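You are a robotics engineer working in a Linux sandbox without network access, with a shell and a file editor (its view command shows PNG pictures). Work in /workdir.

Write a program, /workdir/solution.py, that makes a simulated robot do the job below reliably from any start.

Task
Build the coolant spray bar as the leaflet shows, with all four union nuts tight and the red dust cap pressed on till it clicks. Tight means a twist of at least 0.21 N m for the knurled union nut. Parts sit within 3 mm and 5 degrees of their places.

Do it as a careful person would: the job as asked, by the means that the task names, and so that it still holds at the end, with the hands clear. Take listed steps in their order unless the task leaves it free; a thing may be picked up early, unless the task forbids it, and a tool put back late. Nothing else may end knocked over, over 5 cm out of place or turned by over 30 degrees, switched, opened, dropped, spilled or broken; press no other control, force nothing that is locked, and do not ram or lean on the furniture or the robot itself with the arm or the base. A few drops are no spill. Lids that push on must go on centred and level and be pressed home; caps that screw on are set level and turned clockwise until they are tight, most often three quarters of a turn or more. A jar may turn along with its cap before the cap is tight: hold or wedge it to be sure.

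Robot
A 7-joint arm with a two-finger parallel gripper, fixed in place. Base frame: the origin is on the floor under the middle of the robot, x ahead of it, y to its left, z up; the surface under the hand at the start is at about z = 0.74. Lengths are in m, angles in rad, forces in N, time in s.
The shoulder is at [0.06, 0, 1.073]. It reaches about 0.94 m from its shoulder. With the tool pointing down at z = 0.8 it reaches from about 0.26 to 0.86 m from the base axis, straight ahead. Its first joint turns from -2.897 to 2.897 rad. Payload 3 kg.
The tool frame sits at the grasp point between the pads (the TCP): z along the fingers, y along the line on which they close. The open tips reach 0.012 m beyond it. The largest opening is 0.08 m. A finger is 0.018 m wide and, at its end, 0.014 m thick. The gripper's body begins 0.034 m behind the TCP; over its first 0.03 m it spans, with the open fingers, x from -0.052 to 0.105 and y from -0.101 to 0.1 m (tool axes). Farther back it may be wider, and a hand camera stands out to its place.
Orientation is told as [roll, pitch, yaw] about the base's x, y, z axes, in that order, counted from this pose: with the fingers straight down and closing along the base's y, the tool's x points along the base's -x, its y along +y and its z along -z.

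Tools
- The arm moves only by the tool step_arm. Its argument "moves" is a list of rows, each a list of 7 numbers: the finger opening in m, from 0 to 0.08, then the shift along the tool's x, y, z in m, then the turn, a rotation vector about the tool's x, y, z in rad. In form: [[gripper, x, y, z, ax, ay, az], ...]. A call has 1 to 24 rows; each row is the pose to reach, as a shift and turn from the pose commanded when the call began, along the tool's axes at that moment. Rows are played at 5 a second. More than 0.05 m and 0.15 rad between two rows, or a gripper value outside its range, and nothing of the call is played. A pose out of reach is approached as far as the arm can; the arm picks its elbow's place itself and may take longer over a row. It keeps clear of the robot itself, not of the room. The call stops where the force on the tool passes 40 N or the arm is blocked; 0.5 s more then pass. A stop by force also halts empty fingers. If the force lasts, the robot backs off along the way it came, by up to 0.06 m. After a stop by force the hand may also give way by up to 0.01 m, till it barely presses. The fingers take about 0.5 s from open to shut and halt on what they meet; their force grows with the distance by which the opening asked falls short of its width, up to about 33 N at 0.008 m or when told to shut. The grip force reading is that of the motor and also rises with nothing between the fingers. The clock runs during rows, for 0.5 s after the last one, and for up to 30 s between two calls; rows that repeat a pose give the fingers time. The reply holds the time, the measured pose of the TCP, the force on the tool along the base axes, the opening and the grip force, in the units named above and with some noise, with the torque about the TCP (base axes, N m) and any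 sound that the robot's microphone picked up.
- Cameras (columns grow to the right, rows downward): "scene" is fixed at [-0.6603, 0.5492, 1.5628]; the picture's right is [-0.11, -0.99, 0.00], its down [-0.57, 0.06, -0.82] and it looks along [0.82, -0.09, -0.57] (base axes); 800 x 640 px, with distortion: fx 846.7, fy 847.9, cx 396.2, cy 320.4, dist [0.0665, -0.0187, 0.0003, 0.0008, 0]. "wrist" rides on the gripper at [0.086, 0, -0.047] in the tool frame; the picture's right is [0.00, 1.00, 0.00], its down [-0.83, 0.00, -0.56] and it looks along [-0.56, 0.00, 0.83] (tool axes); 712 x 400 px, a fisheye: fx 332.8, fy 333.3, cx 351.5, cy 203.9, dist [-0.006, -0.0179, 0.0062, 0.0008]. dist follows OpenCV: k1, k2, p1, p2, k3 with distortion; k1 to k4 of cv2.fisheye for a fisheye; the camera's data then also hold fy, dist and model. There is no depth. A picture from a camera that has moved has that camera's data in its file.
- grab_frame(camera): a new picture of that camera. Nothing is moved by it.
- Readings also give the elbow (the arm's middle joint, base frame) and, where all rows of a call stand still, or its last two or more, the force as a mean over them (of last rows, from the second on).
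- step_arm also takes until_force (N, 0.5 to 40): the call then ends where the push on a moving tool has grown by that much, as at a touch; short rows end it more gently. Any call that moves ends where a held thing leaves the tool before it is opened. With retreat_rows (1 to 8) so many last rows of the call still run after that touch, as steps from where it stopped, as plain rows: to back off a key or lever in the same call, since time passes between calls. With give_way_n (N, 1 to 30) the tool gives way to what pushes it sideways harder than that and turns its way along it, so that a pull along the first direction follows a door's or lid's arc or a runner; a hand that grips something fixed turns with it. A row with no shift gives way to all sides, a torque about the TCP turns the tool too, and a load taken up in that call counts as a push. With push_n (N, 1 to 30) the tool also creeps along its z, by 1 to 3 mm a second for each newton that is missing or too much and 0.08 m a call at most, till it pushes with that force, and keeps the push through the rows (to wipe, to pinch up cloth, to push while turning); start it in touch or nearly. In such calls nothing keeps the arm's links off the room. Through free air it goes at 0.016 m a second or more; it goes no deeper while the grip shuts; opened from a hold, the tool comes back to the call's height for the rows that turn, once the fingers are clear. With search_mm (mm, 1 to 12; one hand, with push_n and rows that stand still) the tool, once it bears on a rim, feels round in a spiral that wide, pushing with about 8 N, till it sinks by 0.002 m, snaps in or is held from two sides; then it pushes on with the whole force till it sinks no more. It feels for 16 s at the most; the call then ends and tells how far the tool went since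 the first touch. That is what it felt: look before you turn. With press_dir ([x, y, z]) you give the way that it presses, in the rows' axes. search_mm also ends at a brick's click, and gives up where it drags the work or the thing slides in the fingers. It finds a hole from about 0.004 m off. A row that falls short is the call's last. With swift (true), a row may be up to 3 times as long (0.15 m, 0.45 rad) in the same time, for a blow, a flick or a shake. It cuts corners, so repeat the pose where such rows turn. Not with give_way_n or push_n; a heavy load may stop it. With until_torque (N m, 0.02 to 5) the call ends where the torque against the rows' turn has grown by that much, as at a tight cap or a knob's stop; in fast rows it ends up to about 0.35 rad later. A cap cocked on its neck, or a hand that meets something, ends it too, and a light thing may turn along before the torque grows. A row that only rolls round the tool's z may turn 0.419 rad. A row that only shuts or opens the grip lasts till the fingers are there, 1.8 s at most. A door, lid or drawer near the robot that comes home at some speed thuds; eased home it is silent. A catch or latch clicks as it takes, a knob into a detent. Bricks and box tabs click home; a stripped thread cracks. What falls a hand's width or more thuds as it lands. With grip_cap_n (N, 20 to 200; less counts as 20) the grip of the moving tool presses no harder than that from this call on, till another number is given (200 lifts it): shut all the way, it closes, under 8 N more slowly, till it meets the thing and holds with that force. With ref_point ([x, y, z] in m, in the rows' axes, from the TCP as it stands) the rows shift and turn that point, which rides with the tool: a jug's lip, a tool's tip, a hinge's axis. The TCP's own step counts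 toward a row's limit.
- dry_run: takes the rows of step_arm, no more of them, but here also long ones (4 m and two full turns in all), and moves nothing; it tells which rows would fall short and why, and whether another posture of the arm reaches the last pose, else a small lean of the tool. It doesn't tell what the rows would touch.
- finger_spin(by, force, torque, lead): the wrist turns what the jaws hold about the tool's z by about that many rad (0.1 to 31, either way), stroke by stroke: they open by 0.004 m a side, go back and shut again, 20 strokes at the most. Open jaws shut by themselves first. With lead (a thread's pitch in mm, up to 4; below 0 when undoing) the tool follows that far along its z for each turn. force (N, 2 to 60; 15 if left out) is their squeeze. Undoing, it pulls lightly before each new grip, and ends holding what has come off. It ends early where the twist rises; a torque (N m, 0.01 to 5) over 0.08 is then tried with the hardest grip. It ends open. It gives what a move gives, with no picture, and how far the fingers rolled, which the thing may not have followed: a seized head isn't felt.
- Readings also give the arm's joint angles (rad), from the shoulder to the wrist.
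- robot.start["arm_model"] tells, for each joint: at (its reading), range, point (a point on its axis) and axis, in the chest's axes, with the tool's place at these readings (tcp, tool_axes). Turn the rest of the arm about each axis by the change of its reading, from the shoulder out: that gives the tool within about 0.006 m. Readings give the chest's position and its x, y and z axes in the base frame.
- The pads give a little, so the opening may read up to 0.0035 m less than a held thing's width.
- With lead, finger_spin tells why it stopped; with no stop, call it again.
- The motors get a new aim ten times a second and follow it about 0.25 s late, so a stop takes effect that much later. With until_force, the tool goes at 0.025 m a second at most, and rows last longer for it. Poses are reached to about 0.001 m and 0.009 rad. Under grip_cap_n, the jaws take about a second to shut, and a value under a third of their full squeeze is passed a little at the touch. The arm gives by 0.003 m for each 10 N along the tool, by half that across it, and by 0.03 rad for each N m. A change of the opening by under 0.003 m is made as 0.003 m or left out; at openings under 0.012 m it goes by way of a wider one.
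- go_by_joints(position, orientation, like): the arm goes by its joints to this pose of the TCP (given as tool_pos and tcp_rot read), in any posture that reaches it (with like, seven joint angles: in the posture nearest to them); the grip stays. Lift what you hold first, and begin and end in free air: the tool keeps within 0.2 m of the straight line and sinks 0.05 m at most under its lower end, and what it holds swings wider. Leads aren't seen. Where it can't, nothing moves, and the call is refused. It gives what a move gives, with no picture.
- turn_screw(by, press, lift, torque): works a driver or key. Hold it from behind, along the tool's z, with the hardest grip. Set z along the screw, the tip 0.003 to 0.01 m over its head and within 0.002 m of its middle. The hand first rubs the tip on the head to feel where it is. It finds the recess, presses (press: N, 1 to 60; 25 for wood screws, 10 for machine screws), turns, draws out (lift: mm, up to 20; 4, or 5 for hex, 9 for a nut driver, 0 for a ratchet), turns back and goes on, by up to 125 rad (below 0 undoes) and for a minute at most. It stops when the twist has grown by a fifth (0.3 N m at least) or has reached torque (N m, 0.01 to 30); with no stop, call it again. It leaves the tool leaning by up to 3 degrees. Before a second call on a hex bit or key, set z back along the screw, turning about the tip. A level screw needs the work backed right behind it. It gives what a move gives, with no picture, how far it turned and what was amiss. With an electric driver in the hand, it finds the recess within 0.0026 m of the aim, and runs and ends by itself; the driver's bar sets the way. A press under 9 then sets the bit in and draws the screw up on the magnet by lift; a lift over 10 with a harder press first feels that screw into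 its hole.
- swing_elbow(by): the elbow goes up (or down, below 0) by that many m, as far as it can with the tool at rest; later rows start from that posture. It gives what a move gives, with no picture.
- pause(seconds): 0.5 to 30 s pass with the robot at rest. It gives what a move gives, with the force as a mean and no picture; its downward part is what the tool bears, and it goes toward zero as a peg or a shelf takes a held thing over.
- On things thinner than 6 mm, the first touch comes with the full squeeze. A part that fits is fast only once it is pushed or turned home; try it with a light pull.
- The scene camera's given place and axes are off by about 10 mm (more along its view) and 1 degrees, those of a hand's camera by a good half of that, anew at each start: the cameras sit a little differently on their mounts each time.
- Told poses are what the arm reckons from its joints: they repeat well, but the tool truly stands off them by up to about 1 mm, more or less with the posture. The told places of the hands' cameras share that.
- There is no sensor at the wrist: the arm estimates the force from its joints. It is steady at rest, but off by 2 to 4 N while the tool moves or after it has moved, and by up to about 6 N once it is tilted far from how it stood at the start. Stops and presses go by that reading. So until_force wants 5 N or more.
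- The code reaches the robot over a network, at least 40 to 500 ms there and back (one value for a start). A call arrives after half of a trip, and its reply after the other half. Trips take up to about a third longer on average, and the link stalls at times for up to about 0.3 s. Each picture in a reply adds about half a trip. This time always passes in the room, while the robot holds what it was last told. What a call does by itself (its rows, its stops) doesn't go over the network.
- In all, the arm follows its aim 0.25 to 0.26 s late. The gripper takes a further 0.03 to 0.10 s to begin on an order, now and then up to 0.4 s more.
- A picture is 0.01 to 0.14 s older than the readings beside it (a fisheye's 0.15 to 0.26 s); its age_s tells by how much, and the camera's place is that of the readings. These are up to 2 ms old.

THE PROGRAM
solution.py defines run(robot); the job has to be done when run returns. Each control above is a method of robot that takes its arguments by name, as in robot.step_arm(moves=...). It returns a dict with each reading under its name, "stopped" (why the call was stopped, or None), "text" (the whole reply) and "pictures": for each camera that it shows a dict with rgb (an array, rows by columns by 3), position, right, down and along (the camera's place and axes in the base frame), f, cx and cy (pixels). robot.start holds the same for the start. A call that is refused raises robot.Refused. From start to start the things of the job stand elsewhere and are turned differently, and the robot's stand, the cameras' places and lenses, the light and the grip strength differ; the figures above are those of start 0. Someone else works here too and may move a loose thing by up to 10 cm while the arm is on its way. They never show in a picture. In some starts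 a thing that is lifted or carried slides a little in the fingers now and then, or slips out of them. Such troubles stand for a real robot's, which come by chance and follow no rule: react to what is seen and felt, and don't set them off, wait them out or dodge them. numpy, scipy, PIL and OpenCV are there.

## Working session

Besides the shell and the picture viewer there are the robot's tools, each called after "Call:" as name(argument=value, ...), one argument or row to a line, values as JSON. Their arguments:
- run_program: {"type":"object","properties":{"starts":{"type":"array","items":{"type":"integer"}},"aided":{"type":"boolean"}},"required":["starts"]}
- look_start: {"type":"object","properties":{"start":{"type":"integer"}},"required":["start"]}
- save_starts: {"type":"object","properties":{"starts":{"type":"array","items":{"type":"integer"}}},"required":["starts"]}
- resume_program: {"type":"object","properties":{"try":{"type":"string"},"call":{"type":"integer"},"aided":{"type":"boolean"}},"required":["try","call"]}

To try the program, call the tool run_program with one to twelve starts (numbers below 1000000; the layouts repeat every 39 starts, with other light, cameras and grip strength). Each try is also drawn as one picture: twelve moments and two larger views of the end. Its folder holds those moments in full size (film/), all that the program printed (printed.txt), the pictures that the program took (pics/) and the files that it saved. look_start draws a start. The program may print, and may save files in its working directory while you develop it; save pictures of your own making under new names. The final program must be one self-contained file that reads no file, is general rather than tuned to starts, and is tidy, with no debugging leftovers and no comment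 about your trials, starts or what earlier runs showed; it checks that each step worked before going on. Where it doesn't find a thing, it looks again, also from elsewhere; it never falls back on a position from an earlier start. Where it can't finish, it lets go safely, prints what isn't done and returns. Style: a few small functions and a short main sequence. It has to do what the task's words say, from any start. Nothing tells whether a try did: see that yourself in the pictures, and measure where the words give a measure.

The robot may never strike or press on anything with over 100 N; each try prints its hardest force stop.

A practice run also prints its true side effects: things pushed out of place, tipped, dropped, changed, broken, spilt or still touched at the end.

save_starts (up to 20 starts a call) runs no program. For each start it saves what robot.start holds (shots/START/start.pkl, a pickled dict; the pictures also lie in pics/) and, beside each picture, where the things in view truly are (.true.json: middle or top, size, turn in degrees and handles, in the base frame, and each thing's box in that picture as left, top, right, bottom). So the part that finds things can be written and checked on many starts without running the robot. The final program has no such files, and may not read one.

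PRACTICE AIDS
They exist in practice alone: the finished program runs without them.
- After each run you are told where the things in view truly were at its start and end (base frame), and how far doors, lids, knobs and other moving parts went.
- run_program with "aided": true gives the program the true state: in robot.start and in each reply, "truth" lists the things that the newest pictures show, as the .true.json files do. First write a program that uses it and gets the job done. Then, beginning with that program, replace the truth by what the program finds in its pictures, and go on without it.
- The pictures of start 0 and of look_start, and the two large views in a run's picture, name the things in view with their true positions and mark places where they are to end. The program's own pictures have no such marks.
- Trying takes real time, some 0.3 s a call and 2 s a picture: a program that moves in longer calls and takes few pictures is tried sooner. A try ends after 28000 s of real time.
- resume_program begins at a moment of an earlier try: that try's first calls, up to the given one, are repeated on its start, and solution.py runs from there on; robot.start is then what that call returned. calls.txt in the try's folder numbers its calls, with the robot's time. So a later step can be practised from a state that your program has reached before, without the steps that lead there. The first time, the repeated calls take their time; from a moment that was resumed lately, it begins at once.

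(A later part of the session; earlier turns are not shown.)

```bash
cd /workdir; wc -l src/*; ls runs | tail -20
```

```text
   83 src/a_head.py
   93 src/b_shape.py
  154 src/c_view.py
   99 src/d_big.py
  119 src/e_part.py
  158 src/f_arm.py
  194 src/g_plan.py
  162 src/h_survey.py
  211 src/i_grasp.py
  305 src/j_steps.py
  107 src/k_main.py
 1685 total
047_start21
047_start22
047_start23
047_start24
047_start27
047_start6
047_start7
047_start9
048_start55
048_start58
048_start65
048_start67
048_start68
048_start69
048_start70
048_start71
048_start73
048_start74
048_start76
048_start77
```

```bash
cd /workdir; cat src/a_head.py src/b_shape.py src/c_view.py
```

```text
"""Builds the coolant spray bar with a 7-joint arm and its wrist camera.

Lengths are in metres, except in the part drawings, which are in millimetres.
A pose is a pair (position, rotation matrix) in the robot's base frame.
"""
from collections import Counter
from contextlib import suppress
from copy import copy
from dataclasses import dataclass
from itertools import chain

import cv2
import numpy as np
from scipy.spatial.transform import Rotation

MM = 1e-3
UP = np.array([0.0, 0.0, 1.0])
BENCH = 0.74
BOARD_SIZE = np.array([0.26, 0.2, 0.018])
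BLOCK_SIZE = np.array([0.216, 0.04, 0.038])
PLATE_SIZE = np.array([0.244, 0.072, 0.008])
LEAFLET_SIZE = np.array([0.42, 0.134, 0.265])
PORTS = np.array([[x, 0, 0.052] for x in (-0.088, -0.024, 0.032, 0.088)])
STACKS = [["valve", "tail", "nut", "cap"]] + [["strainer", "jet", "nut"]] * 3
SHOULDER = np.array([0.06, 0.0, 1.073])
CAMERA = (np.array([0.086, 0.0, -0.047]), np.array([[0, -0.8268, -0.5625], [1, 0, 0], [0, -0.5625, 0.8268]]))
FINGERS_DOWN = np.diag([-1.0, 1.0, -1.0])
FINGERTIP = 0.012
WIDE_OPEN = 0.08
NUT_TORQUE = 0.21
ALL_ROUND = np.radians(np.arange(0, 360, 15))
# Boxes (lowest and highest corner, mm) in the tool frame; a finger's y counts from its pad.
FINGER = [((-9, 0, -6), (9, 14, 12)), ((-10, 8, -34), (10, 28, -8))]
HAND = [((-34, -101, -74), (34, 101, -35)), ((-44, -50, -70), (-34, 50, -43)), ((34, -40, -95), (103, 40, -45)),
        ((-92, -45, -150), (45, 45, -106))]


class Trouble(Exception):
    """A step did not work out."""


class BarMoved(Trouble):
    """The bar has to be found anew."""


def turn(vector):
    return Rotation.from_rotvec(vector).as_matrix()


def about(axis, angle):
    return turn(np.multiply.outer(angle, np.eye(3)[axis]))


def unit(v):
    return v / (np.linalg.norm(v, axis=-1, keepdims=True) + 1e-12)


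def grid(*axes):
    return np.stack(np.meshgrid(*axes, indexing="ij"), -1).reshape(-1, len(axes))


def flat_pose(x, y, yaw):
    return np.array([x, y, BENCH]), about(2, yaw)


def place_of(pose):
    return np.r_[pose[0][:2], np.arctan2(pose[1][1, 0], pose[1][0, 0])]


def to_world(pose, points):
    return pose[0] + points @ pose[1].T


def to_local(pose, points):
    return (points - pose[0]) @ pose[1]


def compose(outer, inner):
    return to_world(outer, inner[0]), outer[1] @ inner[1]


def relative(outer, pose):
    return to_local(outer, pose[0]), outer[1].T @ pose[1]

# ---------------------------------------------------------------- shapes

# Half sections (radius, height in mm) of the turned parts: round the outside from foot to top, then back inside.
INSERT = [(0, 0), (5.8, 0.5), (6.1, 13), (8.8, 13), (8.8, 22), (6, 22), (5.4, 17.6), (0, 17.6)]
FLANGE = [(0, 0), (4.5, 0), (4.5, 3.6), (9, 3.6), (9, 6.3), (6, 6.3)]
SECTIONS = {
    "port": [(10.9, -14), (10.9, -1), (9.9, 0), (6.7, 0), (6.2, -14)],
    "valve": INSERT,
    "strainer": INSERT,
    "tail": FLANGE + [(6, 38), (4.9, 43), (3.8, 43), (3.8, 10), (0, 10)],
    "jet": FLANGE + [(6, 20.3), (3.15, 24.35), (0, 24.35)],
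    "nut": [(12, 0), (14, 0), (14, 4), (15, 4), (15, 18.2), (11.1, 23), (6.5, 23), (6.5, 20.2), (12, 20.2)],
    "cap": [(6.3, 0), (8.7, 0), (8.7, 1.5), (8.1, 1.5), (7.7, 18), (0, 18), (0, 16), (6.3, 16)],
}


def polygon_edges(corners, spacing=0.006):
    points, tangents = [], []
    for a, b in zip(corners, np.roll(corners, -1, 0)):
        count = int(np.linalg.norm(b - a) / spacing)
        points.append(np.linspace(a, b, count + 2)[1:-1])
        tangents.append(np.tile(unit(b - a), (count, 1)))
    return np.vstack(points), np.vstack(tangents)


def top_edges(size):
    return polygon_edges(np.array([[-1, -1, 2], [1, -1, 2], [1, 1, 2], [-1, 1, 2]]) * size / 2)


def board_outline(eye):
    return top_edges(BOARD_SIZE)


def leaflet_outline(eye):
    return polygon_edges(np.array([[-0.5, 0, 0], [0.5, 0, 0], [0.5, 1, 1], [-0.5, 1, 1]]) * LEAFLET_SIZE, 0.012)


def sight_lines(points, eye):
    return points[:, None] + unit(eye - points)[:, None] * np.geomspace(0.7, 60, 36)[:, None] * MM


def revolve(profile, angles):
    return np.stack([profile[:, 0] * np.cos(angles), profile[:, 0] * np.sin(angles), profile[:, 1]], 1)


class Turned:
    """A solid of revolution about its z axis, with the edges that it shows to an eye."""

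    def __init__(self, section):
        self.section = np.array(section) * MM
        self.radius, self.height = self.section.max(0)
        sides = unit(np.roll(self.section, -1, 0) - self.section)
        sharp = ((sides * np.roll(sides, 1, 0)).sum(1) < 0.9) & (self.section[:, 0] > 0)
        counts = (self.section[sharp, 0] * 2 * np.pi / (1.5 * MM)).astype(int)
        angles = np.concatenate([np.linspace(0, 2 * np.pi, count, endpoint=False) for count in counts])
        self.rims = (revolve(np.repeat(self.section[sharp], counts, 0), angles),
                     np.c_[-np.sin(angles), np.cos(angles), 0 * angles])
        profile, slopes = polygon_edges(self.section, 1.2 * MM)
        self.flanks = profile[slopes[:, 1] > 0.1], slopes[slopes[:, 1] > 0.1]
        self.solid = np.zeros((1000, 200), np.uint8)
        cv2.fillPoly(self.solid, [np.int32(self.section * 1e4 + [0, 200.5])], 1)
        self.solid = cv2.erode(self.solid, np.ones((3, 3)))

    def lowest(self, tilt):
        return (self.section @ [-abs(np.sin(tilt)), np.cos(tilt)]).min()

    def contains(self, points):
        radius = np.clip(np.hypot(points[..., 0], points[..., 1]) * 1e4 + 0.5, 0, 199)
        return self.solid[np.clip(points[..., 2] * 1e4 + 200.5, 0, 999).astype(int), radius.astype(int)] > 0

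    def __call__(self, eye):
        profile, slopes = self.flanks
        graze = (profile[:, 0] + slopes[:, 0] / slopes[:, 1] * (eye[2] - profile[:, 1])) / np.hypot(*eye[:2])
        profile, slopes, graze = (a[abs(graze) < 1] for a in (profile, slopes, graze))
        sides = [np.arctan2(eye[1], eye[0]) + sign * np.arccos(graze) for sign in (-1, 1)]
        points, tangents = map(np.vstack, zip(self.rims, *[(revolve(profile, a), revolve(slopes, a)) for a in sides]))
        shown = ~self.contains(sight_lines(points, eye)).any(1)
        return points[shown], tangents[shown]


SHAPES = {kind: Turned(section) for kind, section in SECTIONS.items()}


def bar_outline(eye):
    pieces = [top_edges(BLOCK_SIZE), top_edges(PLATE_SIZE)]
    for port in PORTS:
        points, tangents = SHAPES["port"](eye - port)
        pieces.append((points + port, tangents))
    points, tangents = map(np.vstack, zip(*pieces))
    lines = sight_lines(points, eye)
    hidden = (abs(lines) < BLOCK_SIZE * [0.5, 0.5, 1]).all(2).any(1)
    return points[~hidden], tangents[~hidden]

# ---------------------------------------------------------------- pictures

class View:
    """A wrist picture, balanced on the green bench, with its camera."""

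    def __init__(self, picture, tool, opening, mount):
        self.focal = np.array([picture["f"], picture["fy"]])
        self.centre = np.array([picture["cx"], picture["cy"]])
        self.lens = np.r_[picture["dist"][::-1], 1.0]
        self.tool = tool
        self.set_mount(mount)
        self.read_colours(picture["rgb"].astype(np.float32))
        self.mask_fingers(opening)

    def set_mount(self, mount):
        self.pose = compose(compose(self.tool, CAMERA), (mount[:3], turn(mount[3:])))

    def read_colours(self, rgb):
        green = rgb[..., 1] > 1.1 * np.maximum(rgb[..., 0], rgb[..., 2]) + 3
        bench = np.median(rgb[green], 0) if green.sum() > 2000 else np.array([125, 150, 125])
        self.image = (rgb * np.array([123, 150, 128]) / bench).astype(np.float32)
        red, self.light, blue = np.moveaxis(cv2.GaussianBlur(self.image, (0, 0), 0.9) + 6, 2, 0)
        red, blue = np.log(red / self.light), np.log(blue / self.light)
        grey = (abs(red) < 0.16) & (abs(blue) < 0.2)
        self.colour = {"green": (red < -0.09) & (blue < -0.06),
                       "blue": (blue > 0.2) & (red < -0.1),
                       "deep blue": (blue > 0.35) & (red < -0.25),
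                       "brass": (red > 0.02) & (red < 0.45) & (blue < -0.25),
                       "red": (red > 0.45) & (blue > -0.4)}
        self.colour["plain"] = grey & ~self.colour["green"]
        self.colour["dark"] = self.colour["plain"] & (self.light < 135)
        self.colour["pale"] = self.colour["plain"] & (self.light > 135)
        smooth = np.sqrt(cv2.GaussianBlur(self.image, (0, 0), 0.8) + 6)
        gx, gy = (cv2.Sobel(smooth, -1, *d, scale=1 / 8) for d in ((1, 0), (0, 1)))
        xx, yy, xy = (gx * gx).sum(2), (gy * gy).sum(2), (gx * gy).sum(2)
        self.grain = np.dstack([xx - yy, 2 * xy]) / (xx + yy + 0.04)[..., None]
        self.soft_grain = cv2.GaussianBlur(self.grain, (0, 0), 1.2)

    def mask_fingers(self, opening):
        rows, columns = np.indices(self.light.shape)
        self.clear = np.hypot(columns - self.centre[0], rows - self.centre[1]) < 340
        self.clear[:3], self.clear[-3:] = False, False
        boxes = [(grid(*zip(low, high)) * MM + [0, opening / 2, 0]) * [1, side, 1]
                 for low, high in FINGER for side in (-1, 1)]
        self.clear &= ~self.covered([to_world(self.tool, box) for box in boxes])

    def covered(self, clouds):
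        """The pixels that these clouds of points cover."""
        mask = np.zeros(self.light.shape, np.uint8)
        for points in clouds:
            ahead = points[unit(to_local(self.pose, points))[:, 2] > 0.1]
            if len(ahead):
                cv2.fillConvexPoly(mask, cv2.convexHull(np.int32(self.project(ahead).round())), 1)
        return cv2.dilate(mask, np.ones((5, 5))) > 0

    def without(self, clouds):
        view = copy(self)
        view.clear = self.clear & ~self.covered(clouds)
        return view

    def project(self, points):
        p = to_local(self.pose, points)
        radius = np.hypot(p[..., 0], p[..., 1]) + 1e-12
        angle = np.minimum(np.arctan2(radius, p[..., 2]), 1.5)
        scale = angle * np.polyval(self.lens, angle ** 2) / radius
        return p[..., :2] * scale[..., None] * self.focal + self.centre

    def on_plane(self, pixels, height):
        p = (pixels - self.centre) / self.focal
        angle = radius = np.linalg.norm(p, axis=-1, keepdims=True) + 1e-12
        for _ in range(6):
            angle = radius / np.polyval(self.lens, angle ** 2)
        ray = np.concatenate([p * np.sin(angle) / radius, np.cos(angle)], -1) @ self.pose[1].T
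        return self.pose[0] + ray * (height - self.pose[0][2]) / np.minimum(ray[..., 2:], -1e-3)

    def normals(self, points, tangents):
        pixels = self.project(points)
        along = unit(self.project(points + 1e-4 * tangents) - pixels)
        return pixels, along[..., ::-1] * [-1, 1]


def sample(image, pixels, how=cv2.INTER_LINEAR):
    """The image's values at the pixels, zero outside."""
    table = np.float32(pixels).reshape(len(pixels), -1, 2)
    values = cv2.remap(np.asarray(image, np.float32), table, None, how)
    return values.reshape(pixels.shape[:-1] + image.shape[2:])


def agreement(grain, pixels, normals):
    """1 where the picture has an edge across the normal, 0 where it is plain."""
    x, y = normals[..., 0], normals[..., 1]
    grain = sample(grain, pixels)
    return grain[..., 0] * (x * x - y * y) + grain[..., 1] * 2 * x * y


def nearest_edges(view, pixels, normals, reach):
    """Offsets along the normals to the nearest clear edges, and their weights."""
    steps = np.arange(-reach - 1, reach + 1.1, 0.5)
    lines = pixels[:, None] + normals[:, None] * steps[:, None]
    aside = normals[:, None, ::-1] * [1, -1]
    profile = sum(sample(view.image, lines + k * aside, cv2.INTER_CUBIC) for k in (-1, 0, 1)) / 3
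    slope = np.linalg.norm(profile[:, 2:] - profile[:, :-2], axis=2)
    before, here, after, steps = slope[:, :-2], slope[:, 1:-1], slope[:, 2:], steps[2:-2]
    strength = np.maximum(agreement(view.grain, lines[:, 2:-2], normals[:, None]), 0)
    merit = ((here > before) & (here >= after)) * strength * here ** 0.3
    merit = merit * np.exp(-(steps / reach) ** 2 * 1.5)
    best = np.arange(len(pixels)), merit.argmax(1)
    bend = np.minimum(before[best] - 2 * here[best] + after[best], -1e-6)
    offsets = steps[best[1]] + np.clip(0.25 * (before[best] - after[best]) / bend, -0.5, 0.5)
    return offsets, strength[best] * (merit[best] > 0)


def find_outline(view, outline, pose, reach):
    """The outline's points in sight, with the pixel, normal and weight of each one's edge."""
    points, tangents = outline(to_local(pose, view.pose[0]))
    pixels, normals = view.normals(to_world(pose, points), tangents @ pose[1].T)
    seen = sample(view.clear, pixels) > 0.9 if len(points) else np.zeros(0, bool)
    if not seen.any():
        return points[seen], pixels[seen], normals[seen], np.zeros(0), np.zeros(0)
    points, pixels, normals = points[seen], pixels[seen], normals[seen]
    offsets, weights = nearest_edges(view, pixels, normals, reach)
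    return points, pixels + normals * offsets[:, None], normals, weights, offsets


def edge_hits(views, outline, pose):
    """For each outline point in sight, how well an edge in the picture lies on it (0 to 1)."""
    found = [find_outline(view, outline, pose, 2) for view in views]
    return np.concatenate([weights * np.exp(-(offsets / 1.2) ** 2) for *_, weights, offsets in found])


def align(views, outline, pose_of, start, spread, reaches=(5, 3, 2, 2)):
    """The parameters for pose_of, near start, that lay the outline on the pictures' edges."""
    x, nudges = np.array(start, float), 1e-5 * np.eye(len(start))
    for reach in reaches:
        pose = pose_of(x)
        found = [find_outline(view, outline, pose, reach) for view in views]
        weights = np.concatenate([f[3] for f in found])

        def misses(y):
            pose = pose_of(y)
            return np.concatenate([((view.project(to_world(pose, points)) - edges) * normals).sum(1)
                                   for view, (points, edges, normals, *_) in zip(views, found)])

        miss = misses(x)
        slopes = np.stack([(misses(x + nudge) - miss) / 1e-5 for nudge in nudges], 1)
        prior, step = np.diag(1 / np.square(spread)), np.zeros(len(x))
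        for _ in range(6):
            trust = slopes.T * weights / (1 + ((miss + slopes @ step) / (0.3 * reach)) ** 2)
            step = -np.linalg.solve(trust @ slopes + prior, trust @ miss + prior @ (x - start))
        x = x + step
    pose_of(x)
    return x
```

```bash
cd /workdir; cat src/d_big.py src/e_part.py src/f_arm.py
```

```text
# ---------------------------------------------------------------- the bar, the boards and the leaflet

CELL = 0.004
MAP_CORNER = np.array([-0.3, -1.0])
MAP_SHAPE = (350, 500)
MAP_PLACES = (MAP_CORNER + CELL * grid(*map(np.arange, MAP_SHAPE))).reshape(*MAP_SHAPE, 2)


def map_at(chart, places):
    return sample(chart, ((places - MAP_CORNER) / CELL)[..., ::-1])


def top_view(views, masks, height):
    """A map of the share of views whose mask is set there, the closer views counting more."""
    places = np.dstack([MAP_PLACES, np.broadcast_to(BENCH + height, MAP_SHAPE)])
    shown, seen = 0, 0
    for view, mask in zip(views, masks):
        pixels = view.project(places)
        weight = sample(view.clear, pixels) / np.square(places - view.pose[0]).sum(2)
        shown, seen = shown + weight * sample(mask, pixels), seen + weight
    return np.float32(shown / (seen + 1e-6))


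def colour_map(views, colour, height):
    return top_view(views, [view.colour[colour] for view in views], height)


def find_rectangles(inside, outside, size, count):
    """The best places (x, y, yaw) for rectangles that are filled with one map and ringed by the other."""
    half = int((np.hypot(*size[:2]) / 2 + 0.02) / CELL)
    offsets = CELL * grid(*[np.arange(-half, half + 1)] * 2)
    yaws, scores = np.radians(np.arange(0, 180, 3)), []
    for yaw in yaws:
        beyond = (abs(offsets @ about(2, yaw)[:2, :2]) - size[:2] / 2).max(1).reshape(2 * half + 1, -1)
        masks = beyond < 0, (beyond > 0) & (beyond < 0.02)
        scores.append(sum(cv2.filter2D(image, -1, np.float32(mask / mask.sum()))
                          for image, mask in zip((inside, outside), masks)))
    best, turns, found = np.max(scores, 0), np.argmax(scores, 0), []
    for _ in range(count):
        cell = np.unravel_index(best.argmax(), MAP_SHAPE)
        found.append([*(MAP_CORNER + CELL * np.array(cell)), yaws[turns[cell]]])
        cv2.circle(best, (int(cell[1]), int(cell[0])), int(max(0.05, 0.8 * size[1]) / CELL), 0, -1)
    return found


def fit_flat(views, outline, guess, reaches=(12, 8, 5, 3, 2, 2)):
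    """Fits a thing that rests on the bench; gives its (x, y, yaw) and how well it fits (0 to 1)."""
    place = align(views, outline, lambda x: flat_pose(*x), guess, [0.01, 0.01, 0.1], reaches)
    hits = edge_hits(views, outline, flat_pose(*place))
    return place, hits.sum() / (len(hits) + 20)


def calibrate(views, guesses, mount):
    """Fits the bar, either way round, and then the camera's mount on the hand; gives both, and the fit."""
    def pose_of(x):
        for view in views:
            view.set_mount(x[4:])
        return np.array([x[0], x[1], BENCH + x[3]]), about(2, x[2])

    spread = np.array([0.02, 0.02, 0.1, MM] + [0.004, 0.004, 0.01] + [0.01] * 3)
    fits = [np.r_[x, y, yaw + half_turn, 0, first] for x, y, yaw in guesses for half_turn in (0, np.pi)
            for first in np.unique([mount, np.zeros(6)], axis=0)]
    for freedom, reaches in (([1] * 3 + [1e-3] * 7, (20, 14, 10, 7)), (1, (14, 10, 7, 5, 3, 2, 2))):
        fits = [align(views, bar_outline, pose_of, x, spread * freedom, reaches) for x in fits]
    merits = [edge_hits(views, bar_outline, pose_of(x)).mean() for x in fits]
    best = fits[np.nanargmax(merits + [-1]) % len(fits)]
    return pose_of(best), best[4:], np.nanmax(merits + [0])


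def bar_guesses(views):
    other = top_view(views, [~view.colour["green"] for view in views], 0.02)
    return find_rectangles(other, colour_map(views, "green", 0.02), PLATE_SIZE, 3)


def find_boards(views):
    dark, green = (colour_map(views, colour, BOARD_SIZE[2]) for colour in ("dark", "green"))
    fits = [fit_flat(views, board_outline, guess) for guess in find_rectangles(dark, green, BOARD_SIZE, 4)]
    return sorted(fits, key=lambda fit: -fit[1])[:2]


def find_leaflet(views):
    pale, green = (colour_map(views, colour, 0.0) for colour in ("pale", "green"))
    strip = np.array([LEAFLET_SIZE[0], 0.03])
    fits = []
    for x, y, yaw in find_rectangles(pale, green, strip, 5):
        yaw += np.pi * (about(2, yaw)[:2, 1] @ [x, y] < 0)
        foot = to_world(flat_pose(x, y, yaw), np.array([0, -strip[1] / 2, 0]))
        fits.append(fit_flat(views, leaflet_outline, [*foot[:2], yaw], (20, 12, 8, 5, 3, 2)))
    return max(fits, key=lambda fit: fit[1])


def find_bench_top(views):
    """A map of how far each place lies inside the green bench's edge."""
    green = cv2.morphologyEx(np.uint8(colour_map(views, "green", 0.0) > 0.6), cv2.MORPH_OPEN, np.ones((5, 5)))
    _, labels, sizes, _ = cv2.connectedComponentsWithStats(green)
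    large = (sizes[:, -1] > 0.1 * green.sum())[labels] & (green > 0)
    top = cv2.fillConvexPoly(np.zeros_like(green), cv2.convexHull(cv2.findNonZero(np.uint8(large))), 1)
    return CELL * cv2.distanceTransform(top, cv2.DIST_L2, 5)

# ---------------------------------------------------------------- the small parts

KINDS = {"blue": ["strainer"], "brass": ["jet", "nut"], "red": ["cap"], "plain": ["valve", "tail", "nut"]}
LYING = {"valve": 76, "strainer": 76, "tail": 96, "jet": 102, "nut": 90, "cap": 90}
GOOD_FIT = 0.28
STEM = {"valve": 0.013, "strainer": 0.013, "tail": 0.004, "jet": 0.004, "nut": 0, "cap": 0}


@dataclass(eq=False)
class Part:
    kind: str
    pose: tuple
    sunk: float = 0.0
    fit: float = 0.0
    evidence: float = 0.0

    @property
    def shape(self):
        return SHAPES[self.kind]

    @property
    def size(self):
        return [2 * self.shape.radius, self.shape.height]

    @property
    def axis(self):
        return self.pose[1][:, 2]

    @property
    def middle(self):
        return self.pose[0] + self.axis * self.shape.height / 2

    @property
    def floor(self):
        """The height of the surface round the part."""
        return self.pose[0][2] + self.shape.lowest(np.arccos(np.clip(self.axis[2], -1, 1))) + self.sunk

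    @property
    def cloud(self):
        return to_world(self.pose, self.shape.rims[0])

    def holds(self, spot):
        """Whether the spot, seen from above, lies on the part."""
        points = np.c_[np.tile(spot, (9, 1)), self.middle[2] + np.linspace(-0.02, 0.02, 9)]
        return distance_to(points, self.pose, self.size).min() < -MM

    def outline(self, eye):
        points, tangents = self.shape(eye)
        shown = points[:, 2] > self.sunk - 1e-4
        return points[shown], tangents[shown]


def rest_pose(kind, floor, x, y, azimuth, tilt):
    """The pose of a part that touches the floor, its middle over (x, y) and its top tilted towards the azimuth."""
    shape, rotation = SHAPES[kind], about(2, azimuth) @ about(1, tilt)
    return np.array([x, y, floor - shape.lowest(tilt)]) - rotation[:, 2] * [1, 1, 0] * shape.height / 2, rotation


def postures(kind, floor, leaning):
    """The ways (floor, depth in a hole, azimuth, tilt) in which a part may rest on the floor."""
    tilts = np.radians([12, 28, 45, 65, 115, 135, 155] if leaning else [LYING[kind]])
    ways = [(floor, 0, *angles) for angles in grid(ALL_ROUND, tilts)]
    if not leaning:
        ways += [(floor, 0, 0, 0), (floor, 0, 0, np.pi)]
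        ways += [(floor - STEM[kind], STEM[kind], 0, 0)] * bool(floor > BENCH and STEM[kind])
    return ways


def best_shift(views, part, shifts):
    """How well the best of the shifts lays the part's outline on the pictures, and that shift."""
    merit = 0
    for view in views:
        points, tangents = part.outline(to_local(part.pose, view.pose[0]))
        pixels, normals = view.normals(to_world(part.pose, points[::2]), tangents[::2] @ part.pose[1].T)
        moves = view.project(part.middle + shifts) - view.project(part.middle)
        seen = sample(view.clear, pixels)
        merit = merit + (agreement(view.soft_grain, pixels + moves[:, None], normals) - 0.15) @ seen
    return merit.max(), shifts[merit.argmax()]


def colour_shares(views, clouds):
    """For each view, the shares of the parts' colours among the pixels that the clouds cover."""
    shares = []
    for view in views:
        inside = view.covered(clouds) & view.clear
        shares.append([(view.colour[colour] & inside).sum() / (inside.sum() + 1) for colour in KINDS])
    return np.array(shares)


def weigh(views, part):
    """Notes how well the part fits (0 to 1) and how much it explains, letting each picture be a little off."""
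    def pose_of(shift):
        return part.pose[0] + shift, part.pose[1]

    hits = [edge_hits([view], part.outline, pose_of(
        align([view], part.outline, pose_of, np.zeros(3), [0.15 * MM] * 3, (3, 2)))) for view in views]
    shares = colour_shares(views, [part.cloud[part.shape.rims[0][:, 2] > part.sunk - 1e-4]]).mean(0)
    right_colour = part.kind in list(KINDS.values())[np.argmax([*shares[:-1], 0.13])]
    expected = [0.7 * len(part.outline(to_local(part.pose, view.pose[0]))[0]) for view in views]
    part.fit = right_colour * np.prod([h.sum() / max(len(h), n) for h, n in zip(hits, expected)]) ** (1 / len(views))
    part.evidence = right_colour * (np.concatenate(hits) - 0.25).sum()
    return part


def identify(views, kinds, spot, floors, leaning=False):
    """The part, of one of the kinds, that best explains the pictures of the spot."""
    shifts, rough, fitted = grid(*[np.arange(-8, 9) * MM] * 2, [0]), [], []
    for kind in kinds:
        for floor, sunk, azimuth, tilt in (way for floor in floors for way in postures(kind, floor, leaning)):
            part = Part(kind, rest_pose(kind, floor, *spot, azimuth, tilt), sunk)
            merit, shift = best_shift(views, part, shifts)
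            rough.append((merit, part, [floor, *(spot + shift[:2]), azimuth, tilt]))
    for _, part, start in sorted(rough, key=lambda entry: -entry[0])[:6]:
        spread = [MM, 0.003, 0.003, 0.3, 0.2] if leaning else [0.2 * MM, 0.003, 0.003, 0.2, 1e-4]
        place = align(views, part.outline, lambda x: rest_pose(part.kind, *x), start, spread, (4, 3, 2))
        part.pose = rest_pose(part.kind, *(place if leaning else [start[0], *place[1:4], start[4]]))
        fitted.append(weigh(views, part))
    return max(fitted, key=lambda part: part.evidence)

# ---------------------------------------------------------------- the arm

def bearing_of(points):
    return np.arctan2(points[..., 1], points[..., 0] - SHOULDER[0])


def reach_of(points):
    return np.hypot(points[..., 1], points[..., 0] - SHOULDER[0])


def polar(bearing, reach, height):
    return np.stack(np.broadcast_arrays(SHOULDER[0] + reach * np.cos(bearing), reach * np.sin(bearing), height), -1)


def attitude(angles):
    """The tool's rotation matrix for its roll, pitch and yaw."""
    return Rotation.from_euler("xyz", angles).as_matrix() @ FINGERS_DOWN


def stance_of(position, rotation):
    """Position, roll, pitch and yaw, the yaw counted so that the wrist can turn through it."""
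    stance = np.concatenate([position, Rotation.from_matrix(rotation @ FINGERS_DOWN).as_euler("xyz")], -1)
    lowest = bearing_of(position) - 0.75 * np.pi
    stance[..., 5] = lowest + (stance[..., 5] - lowest) % (2 * np.pi)
    return stance


def raised(stance, height):
    return stance + [0, 0, height, 0, 0, 0]


def rows_through(corners, stride=0.035):
    rows = [corners[0]]
    for a, b in zip(corners, corners[1:]):
        count = max(np.linalg.norm((b - a)[:3]) / stride, np.linalg.norm((b - a)[3:]) / 0.12)
        rows += list(np.linspace(a, b, int(np.ceil(count)) + 1)[1:]) + [b] * bool(count > 0.5)
    return np.array(rows)


class Kinematics:
    def __init__(self, start):
        model, chest = start["arm_model"], np.array(start["chest position"])
        self.zero, self.limits = np.array(model["at"]), np.array(model["range"]).T
        self.points, self.axes = np.array(model["point"]) + chest, unit(np.array(model["axis"]))
        self.tool = np.array(model["tcp"]) + chest, np.array(model["tool_axes"]).T

    def forward(self, joints):
        rotation, shift, points, axes = np.tile(np.eye(3), (len(joints), 1, 1)), 0, [], []
        for point, axis, angles in zip(self.points, self.axes, (joints - self.zero).T):
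            points.append(rotation @ point + shift)
            axes.append(rotation @ axis)
            rotation = rotation @ turn(axis * angles[:, None])
            shift = points[-1] - rotation @ point
        return rotation @ self.tool[0] + shift, rotation @ self.tool[1], np.stack(points, 1), np.stack(axes, 1)

    def solve(self, stances):
        """Elbow-up joint angles for the stances, and the room they leave to the limits (below 0: out of reach)."""
        rest = np.tile([0, 0.6, 0, 1.7, 0, 0.8, 0], (len(stances), 1))
        rest[:, 0] = bearing_of(stances)
        rest[:, 6] = np.clip(rest[:, 0] - stances[:, 5], *self.limits[:, 6])
        joints, wanted = rest.copy(), attitude(stances[:, 3:])
        for pull in [0.3] * 22 + [0] * 10:
            position, rotation, points, axes = self.forward(joints)
            twist = Rotation.from_matrix(wanted @ rotation.swapaxes(1, 2)).as_rotvec()
            error = np.c_[stances[:, :3] - position, 0.3 * twist][..., None]
            slopes = np.concatenate([np.cross(axes, position[:, None] - points), 0.3 * axes], 2)
            drift = ((rest - joints) * pull * [1, 0.1, 1, 0.1, 0.15, 0.15, 0.05])[..., None]
            gain = slopes.swapaxes(1, 2) @ slopes + 3e-4 * np.eye(6)
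            step = (drift + slopes @ np.linalg.solve(gain, error - slopes.swapaxes(1, 2) @ drift))[..., 0]
            joints = np.clip(joints + step / np.maximum(1, abs(step).max(1, keepdims=True) / 0.4), *self.limits)
        room = np.minimum(joints - self.limits[0], self.limits[1] - joints).min(1)
        return joints, np.where(np.linalg.norm(error, axis=(1, 2)) < MM, room, -1)


class Arm:
    """The robot's controls, with its latest readings."""

    def __init__(self, robot):
        self.robot, self.kinematics = robot, Kinematics(robot.start)
        self.opening, self.mount, self.held = WIDE_OPEN, np.zeros(6), None
        self.clicked, self.snags = False, []
        self.read(robot.start)

    def read(self, reply):
        self.reply, self.width, self.joints = reply, reply["grip_width"], np.array(reply["joint angles"])
        self.pose = np.array(reply["tool_pos"]), attitude(reply["tcp_rot"])
        self.stance = stance_of(*self.pose)
        self.stance[5] += 2 * np.pi * round((self.joints[0] - self.joints[6] - self.stance[5]) / (2 * np.pi))
        self.clicked |= any(sound in str(reply.get("heard")) for sound in ("click", "snap"))
        return reply["stopped"]

    def play(self, shifts, twists=0.0, **guards):
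        """Plays shifts and turns given along the base axes; tells why the arm stopped, if it did."""
        shifts, twists = np.broadcast_arrays(np.array(shifts, float), twists)
        rows = np.c_[np.full(len(shifts), self.opening), shifts @ self.pose[1], twists @ self.pose[1]]
        return self.read(self.robot.step_arm(moves=rows.tolist(), **guards))

    def follow(self, corners, stride=0.035):
        """Goes through the stances in straight lines; tells whether the arm got to the last."""
        stances = np.vstack([rows_through([self.stance, *corners], stride)[1:], corners[-1]])
        for rows in np.array_split(stances, -(-len(stances) // 24)):
            twists = Rotation.from_matrix(attitude(rows[:, 3:]) @ self.pose[1].T).as_rotvec()
            if self.play(rows[:, :3] - self.pose[0], twists):
                raise Trouble(f"the arm was stopped: {self.reply['stopped']}")
            if np.linalg.norm((rows[-1] - self.stance) * [1, 1, 1, 0.5, 0.5, 0.5]) > 0.014:
                return False
        return True

    def settle(self, stance, tolerance):
        """Goes to a stance close by, again and again till the hand lands on it."""
        for _ in range(6):
            if np.linalg.norm((stance - self.stance) * [1, 1, 0, 0.03, 0.03, 0]) > tolerance:
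                self.follow([stance])

    def misgivings(self, stances):
        """For each stance, how often one much like it has led to a snag."""
        return sum(np.linalg.norm((stances - snag) * [1, 1, 0.2, 0.1, 0.1, 0.1], axis=1) < 0.02 for snag in self.snags)

    @property
    def flipped(self):
        return abs(self.joints[4]) > 2.2

    def unflip(self):
        """Brings the wrist back to its usual posture, high over the near side of the bench."""
        for _ in range(4):
            self.shift(UP * max(0.96 - self.stance[2], 0.001))
        bearing = bearing_of(self.stance)
        stance = np.r_[polar(bearing, 0.48, 1.1), 0, 0, bearing]
        like = self.kinematics.solve(stance[None])[0][0].tolist()
        self.read(self.robot.go_by_joints(position=stance[:3].tolist(), orientation=stance[3:].tolist(), like=like))

    def lift_elbow(self):
        if abs(self.joints[2]) > 0.45:
            self.read(self.robot.swing_elbow(by=0.3))

    def shift(self, vector, step=0.02, **guards):
        count = int(np.clip(np.ceil(np.linalg.norm(vector) / step), 1, 24))
        return self.play(np.linspace(0, vector, count + 1)[1:], **guards)

    def lower(self, height, force, step=0.002):
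        """Lowers the TCP to the height, or till it has twice met the force; tells how much is left to go."""
        stops = 0
        while stops < 2 and self.stance[2] - height > (0.0015 if stops else 0.0003):
            depth = min(self.stance[2] - height, 24 * step)
            if self.shift(-depth * UP, step, until_force=force):
                stops += 1
            elif depth < 24 * step:
                break
        return self.stance[2] - height

    def grip(self, opening, **options):
        self.opening = opening
        self.play(np.zeros((2, 3)), **options)

    def look(self):
        self.read(self.robot.pause(seconds=0.5))
        return View(self.robot.grab_frame(camera="wrist")["pictures"]["wrist"], self.pose, self.width, self.mount)
```

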